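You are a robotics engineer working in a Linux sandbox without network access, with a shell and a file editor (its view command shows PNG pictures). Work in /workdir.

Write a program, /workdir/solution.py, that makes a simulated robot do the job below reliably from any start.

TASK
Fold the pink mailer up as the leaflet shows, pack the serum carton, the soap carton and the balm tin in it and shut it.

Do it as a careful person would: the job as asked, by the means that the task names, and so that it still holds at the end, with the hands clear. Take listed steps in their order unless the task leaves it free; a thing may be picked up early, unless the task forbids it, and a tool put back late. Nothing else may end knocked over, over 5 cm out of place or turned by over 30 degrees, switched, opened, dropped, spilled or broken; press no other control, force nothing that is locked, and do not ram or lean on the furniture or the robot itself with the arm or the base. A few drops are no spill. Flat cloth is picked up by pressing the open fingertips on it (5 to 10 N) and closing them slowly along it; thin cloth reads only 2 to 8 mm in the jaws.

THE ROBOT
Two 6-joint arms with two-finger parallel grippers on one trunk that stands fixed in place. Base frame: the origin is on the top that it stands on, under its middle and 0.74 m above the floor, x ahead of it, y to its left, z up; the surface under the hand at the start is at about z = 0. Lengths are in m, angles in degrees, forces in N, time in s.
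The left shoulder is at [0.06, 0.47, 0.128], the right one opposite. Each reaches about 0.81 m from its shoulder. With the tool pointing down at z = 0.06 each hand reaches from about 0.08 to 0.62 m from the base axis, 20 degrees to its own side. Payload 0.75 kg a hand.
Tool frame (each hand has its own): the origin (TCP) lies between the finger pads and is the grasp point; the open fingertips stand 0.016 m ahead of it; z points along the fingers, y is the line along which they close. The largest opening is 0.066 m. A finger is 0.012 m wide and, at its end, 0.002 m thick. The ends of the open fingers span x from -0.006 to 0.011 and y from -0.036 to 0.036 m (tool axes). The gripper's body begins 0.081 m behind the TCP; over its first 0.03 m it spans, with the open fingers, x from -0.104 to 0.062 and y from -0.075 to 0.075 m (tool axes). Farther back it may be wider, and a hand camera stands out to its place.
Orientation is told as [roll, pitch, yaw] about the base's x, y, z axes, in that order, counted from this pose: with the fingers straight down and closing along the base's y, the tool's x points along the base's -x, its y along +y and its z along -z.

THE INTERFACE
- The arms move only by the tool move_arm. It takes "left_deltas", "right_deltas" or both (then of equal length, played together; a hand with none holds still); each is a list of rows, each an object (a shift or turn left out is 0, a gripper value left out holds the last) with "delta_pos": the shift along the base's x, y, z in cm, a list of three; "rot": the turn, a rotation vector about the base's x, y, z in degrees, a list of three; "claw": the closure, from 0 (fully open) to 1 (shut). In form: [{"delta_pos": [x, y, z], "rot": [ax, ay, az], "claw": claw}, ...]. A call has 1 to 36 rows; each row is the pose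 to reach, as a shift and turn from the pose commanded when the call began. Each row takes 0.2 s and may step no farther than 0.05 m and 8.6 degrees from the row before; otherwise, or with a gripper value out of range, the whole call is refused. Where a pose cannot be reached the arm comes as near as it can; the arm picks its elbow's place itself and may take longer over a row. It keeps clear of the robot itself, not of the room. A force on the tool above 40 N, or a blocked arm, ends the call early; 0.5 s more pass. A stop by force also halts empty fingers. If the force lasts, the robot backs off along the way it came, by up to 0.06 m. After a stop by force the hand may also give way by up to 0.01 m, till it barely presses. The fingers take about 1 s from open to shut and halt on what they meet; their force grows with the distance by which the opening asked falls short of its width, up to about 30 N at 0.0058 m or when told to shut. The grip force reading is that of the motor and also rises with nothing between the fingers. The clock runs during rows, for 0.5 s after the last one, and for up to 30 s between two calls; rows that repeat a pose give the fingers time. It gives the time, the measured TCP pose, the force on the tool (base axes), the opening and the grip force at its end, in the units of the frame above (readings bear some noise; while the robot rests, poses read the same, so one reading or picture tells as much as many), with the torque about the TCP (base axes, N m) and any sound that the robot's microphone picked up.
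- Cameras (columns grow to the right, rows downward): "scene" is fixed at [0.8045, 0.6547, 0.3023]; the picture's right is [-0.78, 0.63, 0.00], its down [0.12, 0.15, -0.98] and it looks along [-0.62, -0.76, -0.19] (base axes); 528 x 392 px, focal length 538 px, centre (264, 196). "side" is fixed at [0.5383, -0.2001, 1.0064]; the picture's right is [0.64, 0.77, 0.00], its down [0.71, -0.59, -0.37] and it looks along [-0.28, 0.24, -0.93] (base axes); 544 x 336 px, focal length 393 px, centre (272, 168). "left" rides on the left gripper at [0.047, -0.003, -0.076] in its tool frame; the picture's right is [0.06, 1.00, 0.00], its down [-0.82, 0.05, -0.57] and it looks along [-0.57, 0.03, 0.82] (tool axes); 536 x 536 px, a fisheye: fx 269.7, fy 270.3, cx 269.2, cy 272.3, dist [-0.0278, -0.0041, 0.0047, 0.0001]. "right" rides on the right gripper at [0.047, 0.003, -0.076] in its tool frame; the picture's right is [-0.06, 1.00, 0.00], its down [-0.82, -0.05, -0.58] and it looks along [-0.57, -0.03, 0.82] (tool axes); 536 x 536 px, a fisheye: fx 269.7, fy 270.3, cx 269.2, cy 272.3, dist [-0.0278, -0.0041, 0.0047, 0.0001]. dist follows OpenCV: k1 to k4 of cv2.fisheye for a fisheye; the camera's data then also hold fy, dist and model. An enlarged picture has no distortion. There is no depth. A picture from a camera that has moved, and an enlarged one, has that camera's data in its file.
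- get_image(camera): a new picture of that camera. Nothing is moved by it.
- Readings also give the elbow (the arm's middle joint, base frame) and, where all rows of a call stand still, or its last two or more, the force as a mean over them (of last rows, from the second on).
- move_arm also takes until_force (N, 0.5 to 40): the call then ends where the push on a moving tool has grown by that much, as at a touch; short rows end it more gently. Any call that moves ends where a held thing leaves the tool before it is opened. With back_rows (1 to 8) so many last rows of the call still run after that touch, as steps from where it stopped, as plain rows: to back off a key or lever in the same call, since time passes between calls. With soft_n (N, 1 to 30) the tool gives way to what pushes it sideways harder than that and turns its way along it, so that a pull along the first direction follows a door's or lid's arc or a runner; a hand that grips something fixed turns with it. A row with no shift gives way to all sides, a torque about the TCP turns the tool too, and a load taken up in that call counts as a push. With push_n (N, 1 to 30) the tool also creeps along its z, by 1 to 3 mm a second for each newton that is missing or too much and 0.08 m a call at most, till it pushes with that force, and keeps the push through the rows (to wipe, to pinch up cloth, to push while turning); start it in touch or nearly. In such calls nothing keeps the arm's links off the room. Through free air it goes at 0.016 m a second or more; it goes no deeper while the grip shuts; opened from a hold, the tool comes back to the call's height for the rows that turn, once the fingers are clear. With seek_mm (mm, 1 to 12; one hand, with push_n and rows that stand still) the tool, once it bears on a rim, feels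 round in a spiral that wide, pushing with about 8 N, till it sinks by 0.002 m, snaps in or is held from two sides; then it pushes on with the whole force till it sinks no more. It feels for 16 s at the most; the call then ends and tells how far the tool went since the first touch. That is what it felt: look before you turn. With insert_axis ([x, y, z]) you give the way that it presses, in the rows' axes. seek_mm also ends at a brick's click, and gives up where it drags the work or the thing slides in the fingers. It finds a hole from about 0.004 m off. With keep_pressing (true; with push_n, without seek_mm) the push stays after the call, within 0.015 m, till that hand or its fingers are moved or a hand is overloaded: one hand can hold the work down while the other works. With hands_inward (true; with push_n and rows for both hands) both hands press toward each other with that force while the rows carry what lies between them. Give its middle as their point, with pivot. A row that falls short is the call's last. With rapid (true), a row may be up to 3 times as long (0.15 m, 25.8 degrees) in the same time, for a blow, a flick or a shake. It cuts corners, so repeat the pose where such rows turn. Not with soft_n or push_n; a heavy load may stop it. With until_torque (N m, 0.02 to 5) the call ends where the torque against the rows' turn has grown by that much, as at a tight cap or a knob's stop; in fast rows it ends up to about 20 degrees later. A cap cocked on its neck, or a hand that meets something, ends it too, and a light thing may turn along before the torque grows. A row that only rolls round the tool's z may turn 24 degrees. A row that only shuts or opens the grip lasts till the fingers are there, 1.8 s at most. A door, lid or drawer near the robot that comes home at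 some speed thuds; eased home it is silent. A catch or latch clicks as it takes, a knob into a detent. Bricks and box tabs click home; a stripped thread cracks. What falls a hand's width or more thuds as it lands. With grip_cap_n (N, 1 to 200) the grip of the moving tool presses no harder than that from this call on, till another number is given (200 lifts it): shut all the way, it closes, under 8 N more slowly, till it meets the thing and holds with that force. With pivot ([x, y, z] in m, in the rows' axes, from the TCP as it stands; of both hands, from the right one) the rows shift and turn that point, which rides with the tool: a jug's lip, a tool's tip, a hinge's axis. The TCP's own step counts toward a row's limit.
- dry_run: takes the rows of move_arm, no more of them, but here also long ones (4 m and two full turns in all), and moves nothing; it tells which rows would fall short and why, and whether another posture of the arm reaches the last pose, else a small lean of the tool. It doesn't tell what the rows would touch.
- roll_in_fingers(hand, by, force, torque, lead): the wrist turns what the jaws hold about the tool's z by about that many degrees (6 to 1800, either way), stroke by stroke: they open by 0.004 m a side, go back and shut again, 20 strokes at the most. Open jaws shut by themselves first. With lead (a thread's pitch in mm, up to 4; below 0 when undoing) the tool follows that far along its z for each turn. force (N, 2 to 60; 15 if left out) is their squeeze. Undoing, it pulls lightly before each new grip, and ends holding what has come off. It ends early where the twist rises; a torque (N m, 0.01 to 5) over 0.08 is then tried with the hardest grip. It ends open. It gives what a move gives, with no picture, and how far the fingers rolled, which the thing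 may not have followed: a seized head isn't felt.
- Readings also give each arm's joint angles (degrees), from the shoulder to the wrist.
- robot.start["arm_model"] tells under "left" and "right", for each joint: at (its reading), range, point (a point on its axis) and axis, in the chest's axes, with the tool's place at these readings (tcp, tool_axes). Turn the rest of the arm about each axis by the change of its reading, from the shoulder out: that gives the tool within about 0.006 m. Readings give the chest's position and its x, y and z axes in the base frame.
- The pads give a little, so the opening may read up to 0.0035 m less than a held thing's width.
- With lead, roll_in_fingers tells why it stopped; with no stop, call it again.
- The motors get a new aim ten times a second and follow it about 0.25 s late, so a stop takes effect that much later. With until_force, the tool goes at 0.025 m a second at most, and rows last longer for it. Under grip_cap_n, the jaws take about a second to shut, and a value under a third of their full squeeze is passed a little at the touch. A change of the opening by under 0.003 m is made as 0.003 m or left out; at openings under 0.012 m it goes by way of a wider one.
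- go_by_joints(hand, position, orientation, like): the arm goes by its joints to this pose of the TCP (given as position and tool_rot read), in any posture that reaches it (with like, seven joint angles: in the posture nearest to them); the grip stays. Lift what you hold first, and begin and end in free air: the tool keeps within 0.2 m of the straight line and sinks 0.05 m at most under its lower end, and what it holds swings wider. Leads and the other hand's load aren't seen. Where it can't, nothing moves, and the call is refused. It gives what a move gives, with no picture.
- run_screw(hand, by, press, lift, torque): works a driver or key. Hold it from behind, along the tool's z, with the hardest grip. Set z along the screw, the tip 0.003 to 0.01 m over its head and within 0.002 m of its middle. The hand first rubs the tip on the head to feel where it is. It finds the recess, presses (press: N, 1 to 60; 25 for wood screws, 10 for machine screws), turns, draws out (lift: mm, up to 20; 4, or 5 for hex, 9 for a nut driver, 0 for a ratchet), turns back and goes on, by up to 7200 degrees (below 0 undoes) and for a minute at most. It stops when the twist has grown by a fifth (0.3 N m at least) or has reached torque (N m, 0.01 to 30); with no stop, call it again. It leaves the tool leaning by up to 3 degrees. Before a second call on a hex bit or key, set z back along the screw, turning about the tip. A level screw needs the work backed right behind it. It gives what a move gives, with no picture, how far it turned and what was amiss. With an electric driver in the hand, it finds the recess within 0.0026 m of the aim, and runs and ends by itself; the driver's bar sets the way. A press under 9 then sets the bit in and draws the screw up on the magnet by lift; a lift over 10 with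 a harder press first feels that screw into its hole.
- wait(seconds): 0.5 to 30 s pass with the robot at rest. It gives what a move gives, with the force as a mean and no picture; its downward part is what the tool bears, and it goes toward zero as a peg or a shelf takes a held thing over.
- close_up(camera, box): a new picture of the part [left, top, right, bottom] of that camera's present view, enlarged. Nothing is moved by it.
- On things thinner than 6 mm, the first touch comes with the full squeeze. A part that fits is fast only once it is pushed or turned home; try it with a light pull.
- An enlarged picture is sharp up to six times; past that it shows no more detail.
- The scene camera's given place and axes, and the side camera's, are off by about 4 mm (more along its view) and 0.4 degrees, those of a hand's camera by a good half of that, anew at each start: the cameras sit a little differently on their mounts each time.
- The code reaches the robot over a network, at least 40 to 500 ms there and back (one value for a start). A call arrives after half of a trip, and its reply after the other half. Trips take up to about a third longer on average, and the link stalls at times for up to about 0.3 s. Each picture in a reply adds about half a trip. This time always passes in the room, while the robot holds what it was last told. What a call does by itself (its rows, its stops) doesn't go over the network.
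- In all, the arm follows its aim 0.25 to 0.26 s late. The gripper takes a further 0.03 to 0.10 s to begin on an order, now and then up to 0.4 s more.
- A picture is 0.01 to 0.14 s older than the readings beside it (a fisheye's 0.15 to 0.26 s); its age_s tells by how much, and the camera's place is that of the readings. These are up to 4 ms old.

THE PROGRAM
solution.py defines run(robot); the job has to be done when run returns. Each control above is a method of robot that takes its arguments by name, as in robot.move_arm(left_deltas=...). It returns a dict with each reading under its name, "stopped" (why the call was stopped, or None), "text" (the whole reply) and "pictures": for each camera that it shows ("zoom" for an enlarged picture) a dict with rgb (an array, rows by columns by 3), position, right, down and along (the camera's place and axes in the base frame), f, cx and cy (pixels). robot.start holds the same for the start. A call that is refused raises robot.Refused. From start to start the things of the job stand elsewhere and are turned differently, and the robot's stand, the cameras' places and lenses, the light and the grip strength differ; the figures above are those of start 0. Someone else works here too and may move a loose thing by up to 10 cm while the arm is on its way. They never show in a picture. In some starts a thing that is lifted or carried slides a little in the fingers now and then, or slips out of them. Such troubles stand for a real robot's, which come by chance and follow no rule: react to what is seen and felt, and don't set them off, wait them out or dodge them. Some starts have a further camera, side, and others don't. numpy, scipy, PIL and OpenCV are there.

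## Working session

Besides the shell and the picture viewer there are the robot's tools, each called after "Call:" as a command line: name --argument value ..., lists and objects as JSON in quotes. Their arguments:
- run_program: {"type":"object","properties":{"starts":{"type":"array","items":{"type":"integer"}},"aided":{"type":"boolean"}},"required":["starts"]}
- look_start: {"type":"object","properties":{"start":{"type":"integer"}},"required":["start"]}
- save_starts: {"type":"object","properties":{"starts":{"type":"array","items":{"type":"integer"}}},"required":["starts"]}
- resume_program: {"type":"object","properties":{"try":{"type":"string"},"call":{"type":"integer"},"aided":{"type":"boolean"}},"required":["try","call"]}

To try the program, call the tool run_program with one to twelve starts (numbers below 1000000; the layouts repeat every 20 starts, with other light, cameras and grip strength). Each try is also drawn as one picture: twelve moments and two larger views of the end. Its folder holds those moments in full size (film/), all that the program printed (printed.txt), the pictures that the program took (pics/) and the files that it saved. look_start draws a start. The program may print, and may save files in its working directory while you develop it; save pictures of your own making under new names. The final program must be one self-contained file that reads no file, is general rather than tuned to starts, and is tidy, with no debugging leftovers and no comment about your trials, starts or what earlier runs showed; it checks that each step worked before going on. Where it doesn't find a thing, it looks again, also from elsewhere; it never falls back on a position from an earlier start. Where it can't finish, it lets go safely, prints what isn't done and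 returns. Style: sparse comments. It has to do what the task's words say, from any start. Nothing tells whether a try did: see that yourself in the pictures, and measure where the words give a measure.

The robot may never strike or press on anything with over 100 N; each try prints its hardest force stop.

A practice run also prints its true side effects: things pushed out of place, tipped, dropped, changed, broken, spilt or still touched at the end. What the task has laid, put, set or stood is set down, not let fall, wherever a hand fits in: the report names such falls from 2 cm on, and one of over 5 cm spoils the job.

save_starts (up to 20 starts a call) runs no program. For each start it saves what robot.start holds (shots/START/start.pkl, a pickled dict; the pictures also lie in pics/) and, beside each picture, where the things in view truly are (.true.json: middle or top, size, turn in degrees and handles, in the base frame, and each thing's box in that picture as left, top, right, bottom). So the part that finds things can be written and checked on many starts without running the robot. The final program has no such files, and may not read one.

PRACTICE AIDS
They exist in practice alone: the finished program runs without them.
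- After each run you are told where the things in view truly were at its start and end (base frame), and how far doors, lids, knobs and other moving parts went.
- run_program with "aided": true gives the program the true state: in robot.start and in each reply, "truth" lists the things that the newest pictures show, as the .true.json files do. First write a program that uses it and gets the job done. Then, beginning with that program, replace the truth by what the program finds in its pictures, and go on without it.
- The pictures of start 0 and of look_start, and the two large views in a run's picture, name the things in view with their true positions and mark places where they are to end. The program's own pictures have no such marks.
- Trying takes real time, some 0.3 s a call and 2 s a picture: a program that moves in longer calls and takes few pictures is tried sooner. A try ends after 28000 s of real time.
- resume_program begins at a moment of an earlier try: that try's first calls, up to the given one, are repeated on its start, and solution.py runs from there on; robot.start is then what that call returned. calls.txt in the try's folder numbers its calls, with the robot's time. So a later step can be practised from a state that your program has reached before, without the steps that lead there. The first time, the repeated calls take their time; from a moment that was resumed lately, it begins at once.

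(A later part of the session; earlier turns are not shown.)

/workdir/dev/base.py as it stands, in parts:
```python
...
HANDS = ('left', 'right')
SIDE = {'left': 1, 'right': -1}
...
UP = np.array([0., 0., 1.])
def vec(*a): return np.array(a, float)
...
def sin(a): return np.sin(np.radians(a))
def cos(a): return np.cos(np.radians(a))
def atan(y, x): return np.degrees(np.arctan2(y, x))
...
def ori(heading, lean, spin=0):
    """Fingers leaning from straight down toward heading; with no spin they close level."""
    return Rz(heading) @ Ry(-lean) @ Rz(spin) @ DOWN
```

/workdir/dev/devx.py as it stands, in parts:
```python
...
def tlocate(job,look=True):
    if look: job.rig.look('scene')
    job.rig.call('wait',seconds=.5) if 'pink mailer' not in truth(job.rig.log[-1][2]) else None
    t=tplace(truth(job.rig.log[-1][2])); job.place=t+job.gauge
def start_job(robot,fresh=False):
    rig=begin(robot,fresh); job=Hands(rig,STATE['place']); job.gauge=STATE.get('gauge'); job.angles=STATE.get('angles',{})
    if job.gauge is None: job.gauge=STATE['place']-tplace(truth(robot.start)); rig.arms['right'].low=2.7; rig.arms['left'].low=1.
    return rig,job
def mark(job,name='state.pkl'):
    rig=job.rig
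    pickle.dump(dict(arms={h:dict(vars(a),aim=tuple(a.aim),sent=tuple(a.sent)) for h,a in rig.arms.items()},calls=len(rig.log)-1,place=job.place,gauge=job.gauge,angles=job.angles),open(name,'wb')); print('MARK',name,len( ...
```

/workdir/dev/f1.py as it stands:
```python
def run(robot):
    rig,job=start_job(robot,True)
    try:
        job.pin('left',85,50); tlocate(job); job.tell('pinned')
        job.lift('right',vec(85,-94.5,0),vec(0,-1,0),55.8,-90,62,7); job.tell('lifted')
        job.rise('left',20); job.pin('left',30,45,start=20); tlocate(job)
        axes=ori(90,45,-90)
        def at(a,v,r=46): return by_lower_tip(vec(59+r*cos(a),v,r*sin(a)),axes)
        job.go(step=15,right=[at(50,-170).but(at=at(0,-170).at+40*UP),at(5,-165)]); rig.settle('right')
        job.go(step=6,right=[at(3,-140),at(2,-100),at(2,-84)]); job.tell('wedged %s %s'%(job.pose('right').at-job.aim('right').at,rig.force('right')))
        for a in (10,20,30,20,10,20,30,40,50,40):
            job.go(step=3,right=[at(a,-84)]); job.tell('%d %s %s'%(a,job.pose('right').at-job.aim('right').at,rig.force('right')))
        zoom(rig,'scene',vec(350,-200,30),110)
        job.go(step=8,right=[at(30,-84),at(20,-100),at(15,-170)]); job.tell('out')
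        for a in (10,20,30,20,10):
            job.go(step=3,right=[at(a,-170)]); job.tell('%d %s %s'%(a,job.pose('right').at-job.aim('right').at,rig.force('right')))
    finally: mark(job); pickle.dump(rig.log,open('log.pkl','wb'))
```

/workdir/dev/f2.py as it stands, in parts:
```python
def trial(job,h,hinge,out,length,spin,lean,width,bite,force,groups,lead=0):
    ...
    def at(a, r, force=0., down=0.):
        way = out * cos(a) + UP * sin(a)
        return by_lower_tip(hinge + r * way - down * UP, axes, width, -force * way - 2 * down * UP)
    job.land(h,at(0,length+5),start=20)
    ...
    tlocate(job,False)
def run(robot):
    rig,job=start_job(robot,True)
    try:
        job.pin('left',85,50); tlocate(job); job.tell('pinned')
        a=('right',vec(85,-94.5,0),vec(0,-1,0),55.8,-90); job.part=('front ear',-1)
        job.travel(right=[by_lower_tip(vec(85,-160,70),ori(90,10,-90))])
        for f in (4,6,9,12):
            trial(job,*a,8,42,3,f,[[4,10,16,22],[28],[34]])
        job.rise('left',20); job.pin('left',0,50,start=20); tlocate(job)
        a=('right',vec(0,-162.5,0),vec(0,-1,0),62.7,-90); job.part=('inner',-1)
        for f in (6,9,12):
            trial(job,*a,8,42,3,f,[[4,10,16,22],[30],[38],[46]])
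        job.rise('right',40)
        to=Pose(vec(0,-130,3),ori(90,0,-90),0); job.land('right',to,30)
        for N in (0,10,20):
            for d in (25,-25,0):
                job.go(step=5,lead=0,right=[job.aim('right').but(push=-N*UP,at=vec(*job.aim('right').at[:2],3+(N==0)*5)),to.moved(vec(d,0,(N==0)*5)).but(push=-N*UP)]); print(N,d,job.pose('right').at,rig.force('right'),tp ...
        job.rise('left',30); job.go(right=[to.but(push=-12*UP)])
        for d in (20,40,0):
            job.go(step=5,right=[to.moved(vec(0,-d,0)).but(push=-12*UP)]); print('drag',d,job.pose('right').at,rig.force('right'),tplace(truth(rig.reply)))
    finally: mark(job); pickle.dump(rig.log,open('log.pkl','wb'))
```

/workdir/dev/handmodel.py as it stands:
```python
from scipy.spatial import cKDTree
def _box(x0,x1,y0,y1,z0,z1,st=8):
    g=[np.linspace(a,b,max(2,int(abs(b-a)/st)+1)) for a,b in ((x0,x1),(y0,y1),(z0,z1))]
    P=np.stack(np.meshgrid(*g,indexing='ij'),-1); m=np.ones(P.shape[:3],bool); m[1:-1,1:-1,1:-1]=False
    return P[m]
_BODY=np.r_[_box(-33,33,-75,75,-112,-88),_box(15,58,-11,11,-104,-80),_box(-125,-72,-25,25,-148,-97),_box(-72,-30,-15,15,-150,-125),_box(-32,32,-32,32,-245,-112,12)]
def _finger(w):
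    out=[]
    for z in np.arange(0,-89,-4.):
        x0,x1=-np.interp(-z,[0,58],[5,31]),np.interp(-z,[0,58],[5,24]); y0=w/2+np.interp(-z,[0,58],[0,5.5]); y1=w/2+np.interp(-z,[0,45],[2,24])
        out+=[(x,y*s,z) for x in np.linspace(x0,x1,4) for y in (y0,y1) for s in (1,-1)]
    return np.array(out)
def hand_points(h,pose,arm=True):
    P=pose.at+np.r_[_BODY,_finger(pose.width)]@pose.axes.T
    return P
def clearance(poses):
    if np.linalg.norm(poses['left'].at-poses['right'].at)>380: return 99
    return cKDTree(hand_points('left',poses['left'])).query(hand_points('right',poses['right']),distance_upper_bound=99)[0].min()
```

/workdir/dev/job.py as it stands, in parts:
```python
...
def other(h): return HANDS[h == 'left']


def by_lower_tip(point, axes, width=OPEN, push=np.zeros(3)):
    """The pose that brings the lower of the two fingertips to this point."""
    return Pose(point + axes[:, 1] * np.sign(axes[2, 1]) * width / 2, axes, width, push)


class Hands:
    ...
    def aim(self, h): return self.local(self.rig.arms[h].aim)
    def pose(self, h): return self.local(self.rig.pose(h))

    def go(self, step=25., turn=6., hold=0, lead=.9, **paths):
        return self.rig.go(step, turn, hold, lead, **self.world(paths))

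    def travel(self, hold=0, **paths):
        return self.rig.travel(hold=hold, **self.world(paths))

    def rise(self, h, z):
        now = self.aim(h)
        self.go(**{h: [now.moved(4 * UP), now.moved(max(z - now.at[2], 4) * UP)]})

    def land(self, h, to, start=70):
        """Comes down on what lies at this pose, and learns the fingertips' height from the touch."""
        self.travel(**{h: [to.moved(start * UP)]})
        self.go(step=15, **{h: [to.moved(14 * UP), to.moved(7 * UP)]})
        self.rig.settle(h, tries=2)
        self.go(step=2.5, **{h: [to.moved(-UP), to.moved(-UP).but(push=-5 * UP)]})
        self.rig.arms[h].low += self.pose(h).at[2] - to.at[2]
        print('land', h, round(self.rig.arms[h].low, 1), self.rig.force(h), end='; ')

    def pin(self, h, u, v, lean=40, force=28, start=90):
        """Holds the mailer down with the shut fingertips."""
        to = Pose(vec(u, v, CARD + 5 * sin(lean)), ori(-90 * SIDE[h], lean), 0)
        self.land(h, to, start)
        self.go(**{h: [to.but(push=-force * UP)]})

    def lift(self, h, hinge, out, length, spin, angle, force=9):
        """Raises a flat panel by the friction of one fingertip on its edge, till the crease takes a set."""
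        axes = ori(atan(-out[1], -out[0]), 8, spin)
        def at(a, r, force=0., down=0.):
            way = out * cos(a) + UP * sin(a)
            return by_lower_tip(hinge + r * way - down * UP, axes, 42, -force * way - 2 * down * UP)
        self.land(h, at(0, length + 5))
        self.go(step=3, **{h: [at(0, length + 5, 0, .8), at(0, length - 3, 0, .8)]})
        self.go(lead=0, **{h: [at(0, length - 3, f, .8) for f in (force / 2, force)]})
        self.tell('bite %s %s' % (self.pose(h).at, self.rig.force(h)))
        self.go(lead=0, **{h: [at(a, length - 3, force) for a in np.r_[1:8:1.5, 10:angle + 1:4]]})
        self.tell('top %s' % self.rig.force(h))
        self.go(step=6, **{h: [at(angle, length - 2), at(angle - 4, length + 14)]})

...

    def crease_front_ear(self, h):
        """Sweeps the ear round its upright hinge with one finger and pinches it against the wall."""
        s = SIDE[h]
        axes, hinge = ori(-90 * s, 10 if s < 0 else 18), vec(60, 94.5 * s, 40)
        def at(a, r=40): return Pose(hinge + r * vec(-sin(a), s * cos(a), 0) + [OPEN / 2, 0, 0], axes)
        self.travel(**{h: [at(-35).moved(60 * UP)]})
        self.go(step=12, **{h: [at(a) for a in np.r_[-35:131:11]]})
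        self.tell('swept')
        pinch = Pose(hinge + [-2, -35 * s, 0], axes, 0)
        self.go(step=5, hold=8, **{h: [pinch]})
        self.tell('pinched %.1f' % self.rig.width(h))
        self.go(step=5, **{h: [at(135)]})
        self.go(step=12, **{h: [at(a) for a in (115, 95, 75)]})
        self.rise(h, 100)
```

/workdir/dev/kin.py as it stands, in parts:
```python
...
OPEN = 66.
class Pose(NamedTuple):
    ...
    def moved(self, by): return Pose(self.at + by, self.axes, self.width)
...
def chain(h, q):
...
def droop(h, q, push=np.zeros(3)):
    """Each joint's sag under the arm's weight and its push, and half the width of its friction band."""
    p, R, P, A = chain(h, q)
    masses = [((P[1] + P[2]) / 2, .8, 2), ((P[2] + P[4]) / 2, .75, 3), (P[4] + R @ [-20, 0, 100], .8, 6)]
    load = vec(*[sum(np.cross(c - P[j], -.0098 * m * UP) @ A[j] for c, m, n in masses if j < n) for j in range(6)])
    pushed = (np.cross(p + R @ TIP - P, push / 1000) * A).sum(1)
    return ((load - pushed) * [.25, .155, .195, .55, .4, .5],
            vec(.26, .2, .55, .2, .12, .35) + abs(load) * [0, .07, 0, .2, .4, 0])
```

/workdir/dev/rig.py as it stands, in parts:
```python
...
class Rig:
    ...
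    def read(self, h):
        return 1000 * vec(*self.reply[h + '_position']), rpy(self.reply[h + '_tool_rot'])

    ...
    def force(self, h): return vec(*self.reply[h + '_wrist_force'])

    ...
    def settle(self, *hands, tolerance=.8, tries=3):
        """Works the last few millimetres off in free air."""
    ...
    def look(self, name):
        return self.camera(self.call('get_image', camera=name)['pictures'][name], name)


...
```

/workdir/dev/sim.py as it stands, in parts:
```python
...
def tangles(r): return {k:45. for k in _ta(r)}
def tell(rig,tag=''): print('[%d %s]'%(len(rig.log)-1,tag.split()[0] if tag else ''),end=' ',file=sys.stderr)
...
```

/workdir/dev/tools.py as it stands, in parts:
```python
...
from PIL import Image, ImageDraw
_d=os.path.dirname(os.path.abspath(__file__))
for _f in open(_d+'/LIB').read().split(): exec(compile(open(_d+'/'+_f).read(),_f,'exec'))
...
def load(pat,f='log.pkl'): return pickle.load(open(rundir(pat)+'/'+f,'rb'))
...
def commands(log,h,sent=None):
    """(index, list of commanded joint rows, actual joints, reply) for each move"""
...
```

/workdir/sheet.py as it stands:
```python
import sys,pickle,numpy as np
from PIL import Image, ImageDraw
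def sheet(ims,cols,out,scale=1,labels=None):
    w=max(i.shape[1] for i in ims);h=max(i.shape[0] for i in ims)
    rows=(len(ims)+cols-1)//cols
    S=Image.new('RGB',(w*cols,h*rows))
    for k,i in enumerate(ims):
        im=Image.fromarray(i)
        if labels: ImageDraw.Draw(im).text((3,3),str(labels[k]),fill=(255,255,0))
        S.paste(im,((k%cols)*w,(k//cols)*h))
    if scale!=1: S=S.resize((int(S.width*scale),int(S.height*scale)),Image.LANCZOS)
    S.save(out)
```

```bash
cd /workdir; cat > /tmp/h.py <<'E'
exec(open('/workdir/dev/tools.py').read().replace("os.path.abspath(__file__)","'/workdir/dev/tools.py'"))
E
cat /tmp/h.py > dev/h.py; cat > /tmp/a.py <<'E'
exec(open('/workdir/dev/h.py').read())
np.set_printoptions(precision=3)
for h in HANDS:
    E=[];T=[];S=[]
    for pat in ('022*','023*','027*','028*','029*','030*'):
        log=load(pat)
        for i,rows,q,r in commands(log,h):
            p,R,P,A=chain(h,q); F=vec(*r[h+'_wrist_force']); M=vec(*r[h+'_wrist_torque'])
            T.append((np.cross((p-P)/1000,F)*A).sum(1)+A@M); E.append(q-rows[-1]); S.append(droop(h,q)[0])
    E,T,S=map(np.array,(E,T,S))
    for j in range(6):
        X=np.c_[T[:,j],S[:,j],np.ones(len(T))] if j in (1,2,3,4) else np.c_[T[:,j],np.ones(len(T))]
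        c=np.linalg.lstsq(X,E[:,j],rcond=None)[0]; print(h,j,c,'rms %.3f'%np.std(X@c-E[:,j]),'T sd %.2f'%T[:,j].std(),'n',len(T))
E
python3 /tmp/a.py
```

```text
left 0 [0.28  0.008] rms 0.210 T sd 0.36 n 59
left 1 [0.259 0.264 0.703] rms 0.503 T sd 3.84 n 59
left 2 [ 0.229  8.034 -4.968] rms 0.328 T sd 2.85 n 59
left 3 [ 1.306 -0.588 -0.144] rms 0.374 T sd 0.31 n 59
left 4 [ 0.571 -0.372  0.146] rms 0.253 T sd 0.80 n 59
left 5 [5.683 0.036] rms 0.404 T sd 0.03 n 59
right 0 [ 0.695 -0.033] rms 0.275 T sd 0.77 n 491
right 1 [0.287 1.016 0.042] rms 0.603 T sd 1.48 n 491
right 2 [ 0.398 -0.037  0.633] rms 0.313 T sd 1.15 n 491
right 3 [ 0.74   0.74  -0.073] rms 0.173 T sd 0.33 n 491
right 4 [ 0.301  0.966 -0.057] rms 0.333 T sd 0.74 n 491
right 5 [ 4.271 -0.021] rms 0.272 T sd 0.05 n 491
```

```bash
cd /workdir; cat > /tmp/a.py <<'E'
exec(open('/workdir/dev/h.py').read())
np.set_printoptions(precision=3)
for h in HANDS:
    dE=[];dT=[]
    for pat in ('022*','023*','025*','027*','028*','029*','030*'):
        log=load(pat);E=[];T=[];Q=[]
        for i,rows,q,r in commands(log,h):
            p,R,P,A=chain(h,q); F=vec(*r[h+'_wrist_force']); M=vec(*r[h+'_wrist_torque'])
            T.append((np.cross((p-P)/1000,F)*A).sum(1)+A@M); E.append(q-rows[-1]); Q.append(q)
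        E,T,Q=map(np.array,(E,T,Q)); ok=abs(np.diff(Q,axis=0)).max(1)<8
        dE+=list(np.diff(E,axis=0)[ok]); dT+=list(np.diff(T,axis=0)[ok])
    E,T=np.array(dE),np.array(dT)
    for j in range(6):
        c=E[:,j]@T[:,j]/(T[:,j]@T[:,j]); c2=E[:,j]@E[:,j]/(E[:,j]@T[:,j]); print(h,j,'%.3f %.3f'%(c,c2),'rms %.3f'%np.std(c*T[:,j]-E[:,j]),'T sd %.2f'%T[:,j].std(),'n',len(T))
log=load('029*')
for i,rows,q,r in commands(log,'right')[-13:]:
    h='right';p,R,P,A=chain(h,q); F=vec(*r[h+'_wrist_force']); M=vec(*r[h+'_wrist_torque'])
    print(i,(np.cross((p-P)/1000,F)*A).sum(1)+A@M,q-rows[-1])
E
python3 /tmp/a.py; head -20 runs/029_start4/printed.txt
```

```text
left 0 0.101 2.766 rms 0.214 T sd 0.40 n 44
left 1 0.302 0.363 rms 0.656 T sd 4.80 n 44
left 2 0.262 0.318 rms 0.424 T sd 3.45 n 44
left 3 1.081 2.181 rms 0.470 T sd 0.43 n 44
left 4 0.520 0.769 rms 0.344 T sd 0.93 n 44
left 5 3.097 50.209 rms 0.432 T sd 0.04 n 44
right 0 0.605 0.905 rms 0.347 T sd 0.82 n 519
right 1 0.341 0.991 rms 0.848 T sd 1.80 n 519
right 2 0.422 0.595 rms 0.377 T sd 1.39 n 519
right 3 0.712 1.303 rms 0.222 T sd 0.34 n 519
right 4 0.160 1.203 rms 0.367 T sd 0.90 n 519
right 5 3.897 11.630 rms 0.335 T sd 0.06 n 519
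99 [-0.133 -0.079  0.241 -0.008  0.144  0.021] [0.36  0.244 0.926 0.025 0.035 0.295]
100 [-0.112  0.172 -0.356 -0.083 -0.266 -0.03 ] [-0.258  1.089 -0.145 -0.235  0.278 -0.142]
101 [-0.192  0.228  0.956 -0.078  0.464  0.029] [0.232 0.447 0.709 0.078 0.137 0.135]
102 [ 1.16  -3.18   0.849  0.603  1.944  0.032] [ 1.3   -0.496  1.127  0.601  0.653  0.266]
103 [-1.079 -1.673 -2.237 -0.578 -0.632 -0.041] [-0.777  0.588 -0.423 -0.594 -0.428 -0.005]
104 [ 1.483 -3.527  1.65   0.742  2.694 -0.009] [ 1.232 -0.646  1.306  0.504  0.997  0.26 ]
105 [ 1.76  -6.459  1.038  0.781  3.571 -0.078] [ 1.598 -1.414  1.362  0.857  1.105 -0.096]
106 [-1.26  -3.014 -4.242 -0.65  -1.264 -0.012] [-1.302  0.075 -0.747 -0.56  -0.495 -0.448]
107 [ 1.467 -5.669  1.497  0.782  3.654  0.042] [ 1.09  -1.269  1.219  0.725  1.424  0.076]
109 [ 0.811 -3.212 -0.609  0.401  1.133 -0.008] [ 0.611 -0.536  0.786  0.692  0.785 -0.328]
110 [ 0.782 -1.743 -2.23   0.422 -0.563  0.012] [ 0.811  0.541 -0.516  0.436  0.107  0.378]
111 [ 0.756 -1.938 -2.482  0.411 -0.66   0.021] [ 0.708  0.498 -0.521  0.517  0.07   0.111]
112 [-0.909 -3.268 -0.388 -0.515  1.222 -0.061] [-1.105 -0.479  0.714 -0.529  0.177 -0.419]
land left 1.2 [ 0.1 -0.2  4.5]; 9 pinned [ 277.  -127.2    3.4] z2 t0 
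land right 2.9 [-1.  -1.  10.6]; 
lean 8 w 42 bite 3 f 4
   0 r 53.4 a 0.2 [-1.8 -2.7  0.8] -0.0 [-0.   0.1]
   22 r 52.1 a 16.1 [-0.3 -0.1 -1.8] 0.6 [-0. -0.]
   28 r 50.8 a 21.3 [-0.6  0.1 -1.3] 0.6 [-0. -0.]
   34 r 50.6 a 27.0 [-0.1 -0.3 -1.5] 0.6 [-0.   0.1]
land right 3.0 [-0.2 -1.1 10.4]; 
lean 8 w 42 bite 3 f 6
   0 r 53.4 a 0.1 [-2.5 -2.9  0.6] 0.5 [ 0.  -0.1]
   22 r 53.7 a 13.9 [-0.1 -2.2 -2.2] 14.0 [ 0.  -0.1]
   28 r 53.9 a 18.5 [ 0.9 -1.5 -1.8] 18.6 [ 0.  -0.1]
   34 r 53.8 a 23.3 [ 1.4 -3.2 -1.4] 23.0 [ 0.  -0.1]
land right 2.8 [-0.3  0.6  9. ]; 
lean 8 w 42 bite 3 f 9
   0 r 52.6 a 0.2 [-1.2 -3.7  0.7] 6.1 [-0.  0.]
   22 r 51.3 a 15.2 [ 1.  -1.7 -1.1] 20.4 [-0.  0.]
   28 r 51.4 a 20.4 [ 1.2 -1.8 -2.3] 25.1 [-0.  0.]
   34 r 51.1 a 25.5 [ 1.  -1.5 -2.6] 29.9 [-0.  0.]
land right 2.7 [-0.2 -1.3 10.7]; 
```

```bash
cd /workdir; python3 - <<'E'
k=open('dev/kin.py').read()
k=k.replace("return ((load - pushed) * [.25, .155, .195, .55, .4, .5],","return (load * [.25, .155, .195, .55, .4, .5] - pushed * [.8, .3, .35, .9, .45, 3],")
open('dev/kin.py','w').write(k)
s=open('dev/job.py').read()
s=s.replace("lean=40, force=28","lean=40, force=24").replace("push=-5 * UP","push=-3 * UP").replace("- 2 * down * UP","- down * UP")
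open('dev/job.py','w').write(s)
s=open('dev/f2.py').read()
s=s.replace("- 2 * down * UP","- down * UP")
i=s.index("def run(robot)")
s=s[:i]+'''def run(robot):
    rig,job=start_job(robot,True)
    try:
        job.pin('left',-10,45); tlocate(job); job.tell('pinned %s'%rig.force('left'))
        a=('right',vec(59,40,0),vec(1,0,0),61.3,90); job.part='front'
        job.travel(right=[by_lower_tip(vec(125,40,70),ori(180,10,90))])
        for f in (7,10,13):
            trial(job,*a,8,42,3,f,[[3,8,12],[17],[22],[27],[32]])
        job.rise('right',40); job.rise('left',20); job.pin('left',85,50,start=20); tlocate(job)
        a=('right',vec(85,-94.5,0),vec(0,-1,0),55.8,-90); job.part=('front ear',-1)
        job.travel(right=[by_lower_tip(vec(85,-160,70),ori(90,10,-90))])
        trial(job,*a,8,42,3,8,[[4,10,16,22],[30],[38],[46],[54]])
    finally: mark(job); pickle.dump(rig.log,open('log.pkl','wb'))
'''
open('dev/f2.py','w').write(s)
E
./mk f2.py '009*';python3 dev/sim.py 2>&1 | grep -a '!!\|dry\|rror\|Stuck'
```

```text
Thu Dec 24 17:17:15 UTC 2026
!! call 13 hands clear by 10 at row 1
!! call 14 hands clear by 10 at row 2
!! call 15 hands clear by 8 at row 0
!! call 16 hands clear by 7 at row 0
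!! call 17 hands clear by 6 at row 0
!! call 18 hands clear by 4 at row 0
!! call 24 hands clear by 3 at row 1
!! call 25 hands clear by 2 at row 1
!! call 26 hands clear by 2 at row 0
!! call 27 hands clear by 2 at row 0
!! call 28 hands clear by 1 at row 0
!! call 29 hands clear by 2 at row 0
!! call 30 hands clear by 11 at row 0
!! call 35 hands clear by 2 at row 1
!! call 36 hands clear by 1 at row 1
!! call 37 hands clear by 3 at row 0
!! call 38 hands clear by 1 at row 0
!! call 39 hands clear by 2 at row 0
!! call 40 hands clear by 2 at row 0
!! call 41 hands clear by 6 at row 0
!! call 43 hands clear by 14 at row 2
!! call 44 hands clear by 1 at row 2
!! call 45 hands clear by 1 at row 1
!! call 46 hands clear by 1 at row 3
!! call 47 hands clear by 1 at row 0
!! call 49 hands clear by 2 at row 0
dry ok 60 calls 67 s
```

Call:
run_program --starts '[4]' --aided true

```text
start 4: the program ran to its end; ended at 87 s after 69 calls; force stops 1, the hardest at 40 N; side effects: none; picture: runs/031_start4/film.png
truly, at the start (base frame, m): pink mailer middle [0.277, -0.128, 0.002], turned 93.0 degrees; serum carton middle [0.198, 0.23, 0.024], turned 88.0 degrees; pink mailer inside top [0.273, -0.128, 0.003], turned 93.0 degrees; soap carton middle [0.268, 0.228, 0.02], turned 81.0 degrees; balm tin middle [0.341, 0.213, 0.02], turned 85.0 degrees; pink mailer right outer wall middle [0.27, 0.001, 0.002], turned to -0.0 degrees (shut 90.0, open 0.0); pink mailer right front ear middle [0.358, -0.001, 0.002], turned to -0.0 degrees (shut 90.0, open 0.0); pink mailer front wall middle [0.366, -0.122, 0.002], turned to 0.0 degrees (shut 90.0, open 0.0); pink mailer right wall top middle [0.268, 0.035, 0.002], turned to 0.0 degrees (shut 90.0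, open 0.0); pink mailer right back ear middle [0.182, -0.012, 0.002], turned to 0.0 degrees (shut 90.0, open 0.0); pink mailer back wall middle [0.188, -0.133, 0.002], turned to -0.0 degrees (shut 90.0, open 0.0); pink mailer right inner wall middle [0.266, 0.068, 0.002], turned to 0.0 degrees (shut 90.0, open 0.0); order board middle [0.27, 0.224, 0.005], turned 85.0 degrees; pink mailer left outer wall middle [0.285, -0.256, 0.002], turned to -0.0 degrees (shut 90.0, open 0.0); pink mailer right lid wing middle [0.093, -0.029, 0.002], turned to 0.0 degrees (shut 90.0, open 0.0); pink mailer left front ear middle [0.373, -0.243, 0.002], turned to -0.0 degrees (shut 90.0, open 0.0)
truly, at the end (base frame, m): pink mailer middle [0.235, -0.13, 0.002], turned 97.0 degrees; serum carton middle [0.198, 0.23, 0.024], turned 88.0 degrees; pink mailer inside top [0.231, -0.13, 0.003], turned 97.0 degrees; soap carton middle [0.268, 0.228, 0.02], turned 81.0 degrees; balm tin middle [0.341, 0.213, 0.02], turned 85.0 degrees; pink mailer left front ear middle [0.339, -0.239, 0.002], turned to 0.0 degrees (shut 90.0, open 0.0); pink mailer right front ear middle [0.307, 0.002, 0.002], turned to 0.0 degrees (shut 90.0, open 0.0); pink mailer front wall middle [0.324, -0.118, 0.002], turned to 0.4 degrees (shut 90.0, open 0.0); pink mailer left wall top middle [0.256, -0.291, 0.002], turned to -0.1 degrees (shut 90.0, open 0.0); pink mailer left outer wall middle [0.252, -0.258, 0.002], turned to 0.1 degrees (shut 90.0, open 0.0); pink mailer right outer wall middle [0.219, -0.002, 0.002], turned to -0.0 degrees (shut 90.0, open 0.0); pink mailer left inner wall middle [0.261, -0.324, 0.002], turned to -0.0 degrees (shut 90.0, open 0.0); pink mailer right wall top middle [0.214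, 0.032, 0.002], turned to 0.0 degrees (shut 90.0, open 0.0); pink mailer right inner wall middle [0.21, 0.065, 0.002], turned to -0.0 degrees (shut 90.0, open 0.0); pink mailer right back ear middle [0.132, -0.021, 0.002], turned to 0.0 degrees (shut 90.0, open 0.0); pink mailer left back ear middle [0.164, -0.261, 0.002], turned to 0.0 degrees (shut 90.0, open 0.0)
truly, parts that move: pink mailer right outer wall turns from 90 (shut) to 0 (open) degrees: -0 at the start, -0 to 0.2 on the way, -0 at the end; pink mailer right front ear turns from 90 (shut) to 0 (open) degrees: -0 at the start, -0 to -0 on the way, 0 at the end; pink mailer front wall turns from 90 (shut) to 0 (open) degrees: 0 at the start, 0 to 12.9 on the way, 0.4 at the end; pink mailer right wall top turns from 90 (shut) to 0 (open) degrees: 0 at the start, 0 to 0 on the way, 0 at the end; pink mailer right back ear turns from 90 (shut) to 0 (open) degrees: 0 at the start, 0 to 0 on the way, 0 at the end; pink mailer back wall turns from 90 (shut) to 0 (open) degrees: -0 at the start, -0 to -0 on the way, -0 at the end; pink mailer right inner wall turns from 90 (shut) to 0 (open) degrees: 0 at the start, 0 to 0 on the way, -0 at the end; pink mailer left outer wall turns from 90 (shut) to 0 (open) degrees: -0 at the start, -0 to 0.2 on the way, 0.1 at the end
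land left 1.2 [ 0.6  1.9 10.1]; 9 pinned [-0.4 -0.7 30.2] [ 277.  -128.2    3.4] z2 t0 
land right 3.0 [-0.3  2.2 10.1]; 
lean 8 w 42 bite 3 f 7
   0 r 60.0 a -0.1 [6.4 0.  4.3] 0.0 [0. 0.]
   12 r 59.9 a 2.6 [10.3  3.3 -2.2] 2.6 [0. 0.]
   17 r 59.7 a 6.1 [11.5  4.3 -1.1] 6.3 [0. 0.]
   22 r 59.0 a 10.4 [11.3  4.1 -1.7] 10.2 [-1.  -0.5]
   27 r 58.5 a 13.3 [11.2  3.4 -2.8] 12.9 [-2.  -1.1]
   32 r 41.3 a 24.2 [ 1.5  2.9 -0.6] 0.0 [-2.  -1.1]
land right 2.8 [-0.5 -1.2 10.8]; 
lean 8 w 42 bite 3 f 10
   0 r 59.9 a -0.3 [ 8.3 -0.7  4.9] 0.0 [-0.   0.1]
   12 r 59.6 a 1.2 [12.6  4.1 -1.9] 1.2 [0. 0.]
STOP 42.1 stopped in row 1 (left hand): the force on the tool passed its limit at 40 N (the readings are from after the stop); the commanded pose is now the measured one 
   17 r 59.1 a 3.9 [ 0.8  0.6 -0.2] 1.1 [-3.  -0.1]
   22 r 31.8 a 27.5 [-0.1  0.5 -0.9] 0.4 [-4.  0.]
   27 r 32.3 a 33.5 [ 1.9  1.1 -0.2] 0.4 [-4.  0.]
   32 r 35.2 a 40.1 [ 2.1  3.  -1. ] 0.4 [-4.  0.]
land right 2.9 [-0.1 -0.1  9.9]; 
lean 8 w 42 bite 3 f 13
   0 r 44.5 a -0.2 [ 6.2 -1.3  1.6] 0.1 [-14.    2.9]
   12 r 29.7 a 0.3 [4.  2.3 2.6] 0.1 [-26.6   5. ]
   17 r 23.8 a 0.2 [ 1.7  1.2 -0.5] 0.2 [-32.6   5. ]
   22 r 20.7 a 4.8 [ 2.   1.2 -0.2] 0.4 [-35.6   5.1]
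   27 r 20.4 a 16.4 [ 2.3  2.7 -0.5] 0.4 [-35.6   5.1]
   32 r 20.9 a 24.8 [ 1.5  2.5 -1.2] 0.4 [-35.6   5.1]
land left 40.7 [-0.2 -0.2  0.9]; land right 4.1 [ 0.4 -0.5  0.6]; 
lean 8 w 42 bite 3 f 8
   0 r 41.4 a 5.9 [-1.8 -0.8 -0.7] 0.0 [-0.  -0.1]
   22 r 42.6 a 26.2 [ 0.  -1.  -1.6] 0.0 [-0.  -0.1]
   30 r 43.4 a 33.6 [ 0.1  0.4 -1.4] 0.0 [-0.  -0.1]
   38 r 43.9 a 40.0 [ 0.3  0.4 -1.8] 0.0 [-0.  -0.1]
   46 r 44.9 a 47.4 [ 0.   0.  -1.1] 0.0 [-0.  -0.1]
   54 r 45.5 a 54.0 [-0.4  0.6 -1.4] 0.0 [-0.  -0.1]
MARK state.pkl 69
```

```bash
cd /workdir; sed -i 's/lean=40, force=24/lean=40, force=17/' dev/job.py; python3 - <<'E'
s=open('dev/f1.py').read()
s=s.replace("55.8,-90,62,7); job.tell('lifted')","55.8,-90,62,6); job.tell('lifted')\n        if tangles(rig.reply)['front ear',-1]<8: return")
open('dev/f1.py','w').write(s)
s=open('dev/job.py').read()
s=s.replace("""        self.go(lead=0, **{h: [at(a, length - 3, force) for a in np.r_[1:8:1.5, 10:angle + 1:4]]})
        self.tell('top %s' % self.rig.force(h))
""","""        for part in np.array_split(np.r_[2:angle + 1:4], 4):
            self.go(lead=0, **{h: [at(a, length - 3, force) for a in part]})
            self.tell('top %s' % self.rig.force(h))
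""")
open('dev/job.py','w').write(s)
E
./mk f1.py '009*';python3 dev/sim.py 2>&1 | grep -a '!!\|dry\|rror\|Stuck'
```

```text
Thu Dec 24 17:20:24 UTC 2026
dry ok 42 calls 52 s
```

Call:
run_program --starts '[4]' --aided true

```text
start 4: the program ran to its end; ended at 65 s after 46 calls; force stops 0; side effects: mailer is still touched; picture: runs/032_start4/film.png
truly, at the start (base frame, m): pink mailer middle [0.277, -0.128, 0.002], turned 93.0 degrees; serum carton middle [0.198, 0.23, 0.024], turned 88.0 degrees; pink mailer inside top [0.273, -0.128, 0.003], turned 93.0 degrees; soap carton middle [0.268, 0.228, 0.02], turned 81.0 degrees; balm tin middle [0.341, 0.213, 0.02], turned 85.0 degrees; pink mailer right outer wall middle [0.27, 0.001, 0.002], turned to -0.0 degrees (shut 90.0, open 0.0); pink mailer right front ear middle [0.358, -0.001, 0.002], turned to -0.0 degrees (shut 90.0, open 0.0); pink mailer front wall middle [0.366, -0.122, 0.002], turned to 0.0 degrees (shut 90.0, open 0.0); pink mailer right wall top middle [0.268, 0.035, 0.002], turned to 0.0 degrees (shut 90.0, open 0.0); pink mailer right back ear middle [0.182, -0.012, 0.002], turned to 0.0 degrees (shut 90.0, open 0.0); pink mailer back wall middle [0.188, -0.133, 0.002], turned to -0.0 degrees (shut 90.0, open 0.0); pink mailer right inner wall middle [0.266, 0.068, 0.002], turned to 0.0 degrees (shut 90.0, open 0.0); order board middle [0.27, 0.224, 0.005], turned 85.0 degrees; pink mailer left outer wall middle [0.285, -0.256, 0.002], turned to -0.0 degrees (shut 90.0, open 0.0); pink mailer right lid wing middle [0.093, -0.029, 0.002], turned to 0.0 degrees (shut 90.0, open 0.0); pink mailer left front ear middle [0.373, -0.243, 0.002], turned to -0.0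 degrees (shut 90.0, open 0.0)
truly, at the end (base frame, m): pink mailer middle [0.275, -0.125, 0.002], turned 93.0 degrees; serum carton middle [0.198, 0.23, 0.024], turned 88.0 degrees; pink mailer inside top [0.271, -0.125, 0.003], turned 93.0 degrees; soap carton middle [0.268, 0.228, 0.02], turned 81.0 degrees; balm tin middle [0.341, 0.213, 0.02], turned 85.0 degrees; pink mailer left front ear middle [0.363, -0.24, 0.02], turned to 21.6 degrees (shut 90.0, open 0.0); pink mailer front wall middle [0.362, -0.121, 0.011], turned to 18.4 degrees (shut 90.0, open 0.0); pink mailer right outer wall middle [0.269, 0.004, 0.002], turned to 0.1 degrees (shut 90.0, open 0.0); pink mailer right front ear middle [0.356, 0.0, 0.011], turned to 0.0 degrees (shut 90.0, open 0.0); pink mailer left wall top middle [0.282, -0.287, 0.002], turned to 0.0 degrees (shut 90.0, open 0.0); pink mailer right wall top middle [0.267, 0.038, 0.002], turned to -0.0 degrees (shut 90.0, open 0.0); pink mailer left outer wall middle [0.28, -0.254, 0.002], turned to 0.0 degrees (shut 90.0, open 0.0); pink mailer left inner wall middle [0.283, -0.321, 0.002], turned to 0.0 degrees (shut 90.0, open 0.0); pink mailer back wall middle [0.185, -0.129, 0.002], turned to -0.0 degrees (shut 90.0, open 0.0); pink mailer right back ear middle [0.181, -0.008, 0.002], turned to 0.0 degrees (shut 90.0, open 0.0); pink mailer right inner wall middle [0.266, 0.071, 0.002], turned to -0.0 degrees (shut 90.0, open 0.0)
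truly, parts that move: pink mailer right outer wall turns from 90 (shut) to 0 (open) degrees: -0 at the start, -0 to 0.1 on the way, 0.1 at the end; pink mailer right front ear turns from 90 (shut) to 0 (open) degrees: -0 at the start, -0 to -0 on the way, 0 at the end; pink mailer front wall turns from 90 (shut) to 0 (open) degrees: 0 at the start, 0 to 42.4 on the way, 18.4 at the end; pink mailer right wall top turns from 90 (shut) to 0 (open) degrees: 0 at the start, 0 to 0 on the way, -0 at the end; pink mailer right back ear turns from 90 (shut) to 0 (open) degrees: 0 at the start, 0 to 0 on the way, 0 at the end; pink mailer back wall turns from 90 (shut) to 0 (open) degrees: -0 at the start, -0 to -0 on the way, -0 at the end; pink mailer right inner wall turns from 90 (shut) to 0 (open) degrees: 0 at the start, 0 to 0 on the way, -0 at the end; pink mailer left outer wall turns from 90 (shut) to 0 (open) degrees: -0 at the start, -0 to -0 on the way, 0 at the end
land left 1.1 [ 0.1 -1.8  5.1]; 8 pinned [ 277.  -127.6    3.4] z2 t0 
land right 2.9 [-2.3 -1.  12.7]; 14 bite [  83.7 -125.5    3.2] [ 0.  -6.3  0. ] [ 277.  -126.8    3.4] z2 t0 
15 top [ 1.8 -4.6 -1.1] [ 276.4 -126.     3.1] z2 t0 frea-=6.4
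16 top [ 1.4 -4.1 -1.1] [ 276.2 -126.     3.1] z2 t0 frea-=18.4
17 top [ 0.4 -5.7  0.8] [ 276.2 -125.8    3.2] z2 t0 frea-=30.2
18 top [-3.6 -8.7  3.9] [ 276.2 -125.6    3.2] z2 t0 frea-=41.6
19 lifted [ 276.4 -125.6    3.2] z2 t0 frea-=20.1
land left 1.3 [ 0.3 -0.6  9.7]; 29 wedged [ 5.5 -9.8  0.2] [-3.3 -6.6  2.6] [ 276.  -124.8    3.4] z2 t0 frea-=43.5 front=2.2
30 10 [ 6.  -9.2 -4.6] [ 1.7 -3.9 -3. ] [ 276.4 -125.     3.8] z2 t0 frea-=43.4 front=4.2
31 20 [ 6.6 -8.9 -6.7] [ 5.5 -1.7 -7.2] [ 276.4 -125.     3.8] z2 t0 frea-=44.8 front=11.9
32 30 [  5.8 -10.   -8.5] [ 6.  -1.4 -8. ] [ 275.2 -125.     3.1] z2 t0 frea-=44.8 front=19.2
33 20 [ 3.5 -9.9 -5.5] [-1.4 -7.5 -1.3] [ 275.  -124.8    2.9] z2 t0 frea-=44.8 front=13.2
34 10 [ 3.7 -8.3 -3.3] [-1.4 -4.1 -1. ] [ 275.2 -124.8    3.1] z2 t0 frea-=40.2 front=9.1
35 20 [ 4.5 -7.9 -6.4] [ 3.1 -0.8 -5.8] [ 275.2 -124.8    3.1] z2 t0 frea-=41.0 front=15.6
36 30 [ 4.8 -8.3 -8.1] [ 5.7 -1.2 -6.7] [ 275.  -124.8    2.9] z2 t0 frea-=41.3 front=22.7
37 40 [ 5.  -8.6 -8. ] [ 5.1 -0.8 -6.4] [ 274.8 -124.6    2.6] z2 t0 frea-=41.5 front=32.7
38 50 [ 5.5 -9.  -7.9] [ 6.4 -1.2 -7.3] [ 274.8 -124.6    2.6] z2 t0 frea-=40.8 front=42.4
39 40 [ 3.3 -8.9 -6.4] [-2.4 -4.4 -2.9] [ 274.4 -124.6    2.6] z2 t0 frea-=40.2 front=35.5
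41 out [ 274.6 -124.6    2.6] z2 t0 frea-=21.6 front=18.4
42 10 [-0.2 -0.3 -1.2] [-0.3 -0.7  0.1] [ 274.6 -124.6    2.6] z2 t0 frea-=21.6 front=18.4
43 20 [-0.7 -0.5 -1.8] [ 1.8 -0.2 -1. ] [ 274.6 -124.6    2.6] z2 t0 frea-=21.6 front=18.4
44 30 [ 0.8 -0.9 -1. ] [ 1.8  0.9 -0.7] [ 274.6 -124.6    2.6] z2 t0 frea-=21.6 front=18.4
45 20 [ 0.4 -0.1 -0. ] [-1.9  0.   0. ] [ 274.6 -124.6    2.6] z2 t0 frea-=21.6 front=18.4
46 10 [0.6 0.5 0.3] [-1.9 -0.1  0.9] [ 274.6 -124.6    2.6] z2 t0 frea-=21.6 front=18.4
MARK state.pkl 46
```

```bash
cd /workdir; python3 - <<'E'
s=open('dev/job.py').read()
i=s.index("    def lift(self"); j=s.index("    def crease_front_ear")
s=s[:i]+'''    def lift(self, h, hinge, out, length, spin, angle, force=7):
        """Raises a flat panel by the friction of one fingertip on its edge, till the crease takes a set."""
        axes = ori(atan(-out[1], -out[0]), 8, spin)
        def at(a, r, force=0., down=0.):
            way = out * cos(a) + UP * sin(a)
            return by_lower_tip(hinge + r * way - down * UP, axes, 42, -force * way - down * UP)
        self.land(h, at(0, length + 5))
        self.go(step=3, **{h: [at(0, length + 5, 0, .8), at(0, length - 3, 0, .8)]})
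        self.go(lead=0, **{h: [at(0, length - 3, f, .8) for f in (force / 2, force)]})
        self.go(lead=0, **{h: [at(a, length - 3, force) for a in np.r_[2:angle + 1:4]]})
        self.tell('top %s' % self.rig.force(h))
        self.go(step=6, **{h: [at(angle, length), at(angle - 4, length + 14)]})

    def wedge_front_wall(self):
        """Slides a finger under the raised ear and on under the wall, and lifts that."""
        axes = ori(90, 52, -90)
        def at(a, v, push=(0, 0, 0)): return by_lower_tip(vec(59 + 46 * cos(a), v, 46 * sin(a)), axes, OPEN, vec(*push))
        self.travel(right=[at(4, -172).moved(40 * UP)])
        self.go(step=15, right=[at(4, -165)])
        self.rig.settle('right')
        self.go(step=6, right=[at(4, -135), at(3, -100, (0, 3, 0)), at(3, -80, (0, 4, 0))])
        self.tell('wedged %s' % (self.pose('right').at - self.aim('right').at))
        self.go(step=5, right=[at(a, -80, (-5 * sin(a), 0, 5 * cos(a))) for a in range(10, 61, 10)])
        self.tell('raised %s' % (self.pose('right').at - self.aim('right').at))
        self.go(step=10, right=[at(40, -84), at(22, -100), at(18, -175)])

    def fold(self, h, hinge, out, length, spin, angle, force, dwell=3, lean=35):
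        """Gets a fingertip under a raised panel and pushes it over."""
        axes = ori(atan(-out[1], -out[0]), lean, spin)
        def at(a, r, force=0.):
            normal = UP * cos(a) - out * sin(a)
            return by_lower_tip(hinge + r * (out * cos(a) + UP * sin(a)) + 1.5 * (UP - normal), axes, OPEN, force * normal)
        self.travel(**{h: [at(45, length + 45)]})
        self.go(step=15, **{h: [at(6, length + 18)]})
        self.go(step=8, hold=dwell, **{h: [at(a, length - 13, force * np.clip(a / 25 - 1, 0, 1)) for a in np.linspace(8, angle, 19)]})
        self.tell('pressed %s %s' % (self.pose(h).at - self.aim(h).at, self.rig.force(h)))
        self.go(step=10, **{h: [at(a, length - 13) for a in np.linspace(angle, 75, 8)] + [at(70, length + 20)]})

'''+s[j:]
open('dev/job.py','w').write(s)
E
cat > dev/f1.py <<'E'
def repin(job,h,u,v):
    job.rise(h,20); job.pin(h,u,v,start=20); tlocate(job); job.tell('pinned')
def run(robot):
    rig,job=start_job(robot,True)
    try:
        job.pin('left',85,50); tlocate(job); job.tell('pinned')
        job.lift('right',vec(85,-94.5,0),vec(0,-1,0),55.8,-90,62); job.tell('lifted')
        if tangles(rig.reply)['front ear',-1]<8: return
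        repin(job,'left',30,45)
        job.wedge_front_wall(); job.tell('wedge'); job.rise('right',80)
        repin(job,'left',-18,45)
        job.fold('right',vec(59,-14,0),vec(1,0,0),61.3,90,164,6); job.tell('front'); job.rise('right',110); mark(job,'s1.pkl')
        for h in ('right','left'):
            s=SIDE[h]
            if h=='left':
                job.rise('left',110); job.travel(left=[job.aim('left').moved(vec(60,150,0))]); job.pin('right',-18,-45)
            tlocate(job)
            job.crease_front_ear(h); job.tell('front ear')
            job.lift(h,vec(-18,162.5*s,0),vec(0,s,0),62.7,90*s,116,9); job.tell('lifted'); job.rise(h,110)
            repin(job,other(h),-88,-45*s)
            a=(h,vec(-88,94.5*s,0),vec(0,s,0),55.8,90*s)
            job.lift(*a,62); job.tell('lifted')
            job.fold(*a,176,3,6); job.tell('ear'); job.rise(h,110); mark(job,'s%d.pkl'%(2.5+s/2))
        rig.look('scene'); job.tell()
    finally: mark(job); pickle.dump(rig.log,open('log.pkl','wb'))
E
./mk f1.py '009*';python3 dev/sim.py 2>&1 | grep -a '!!\|dry\|rror\|Stuck'
```

```text
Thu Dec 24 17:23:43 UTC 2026
!! call 35 hands clear by 3 at row 21
!! call 36 hands clear by 6 at row 0
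dry ok 110 calls 200 s
```

```bash
cd /workdir; sed -i 's/vec(59,-14,0)/vec(59,-24,0)/' dev/f1.py; ./mk f1.py '009*';python3 dev/sim.py 2>&1 | grep -a '!!\|dry\|rror\|Stuck'
```

```text
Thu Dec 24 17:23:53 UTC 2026
!! call 35 hands clear by 10 at row 21
dry ok 110 calls 200 s
```

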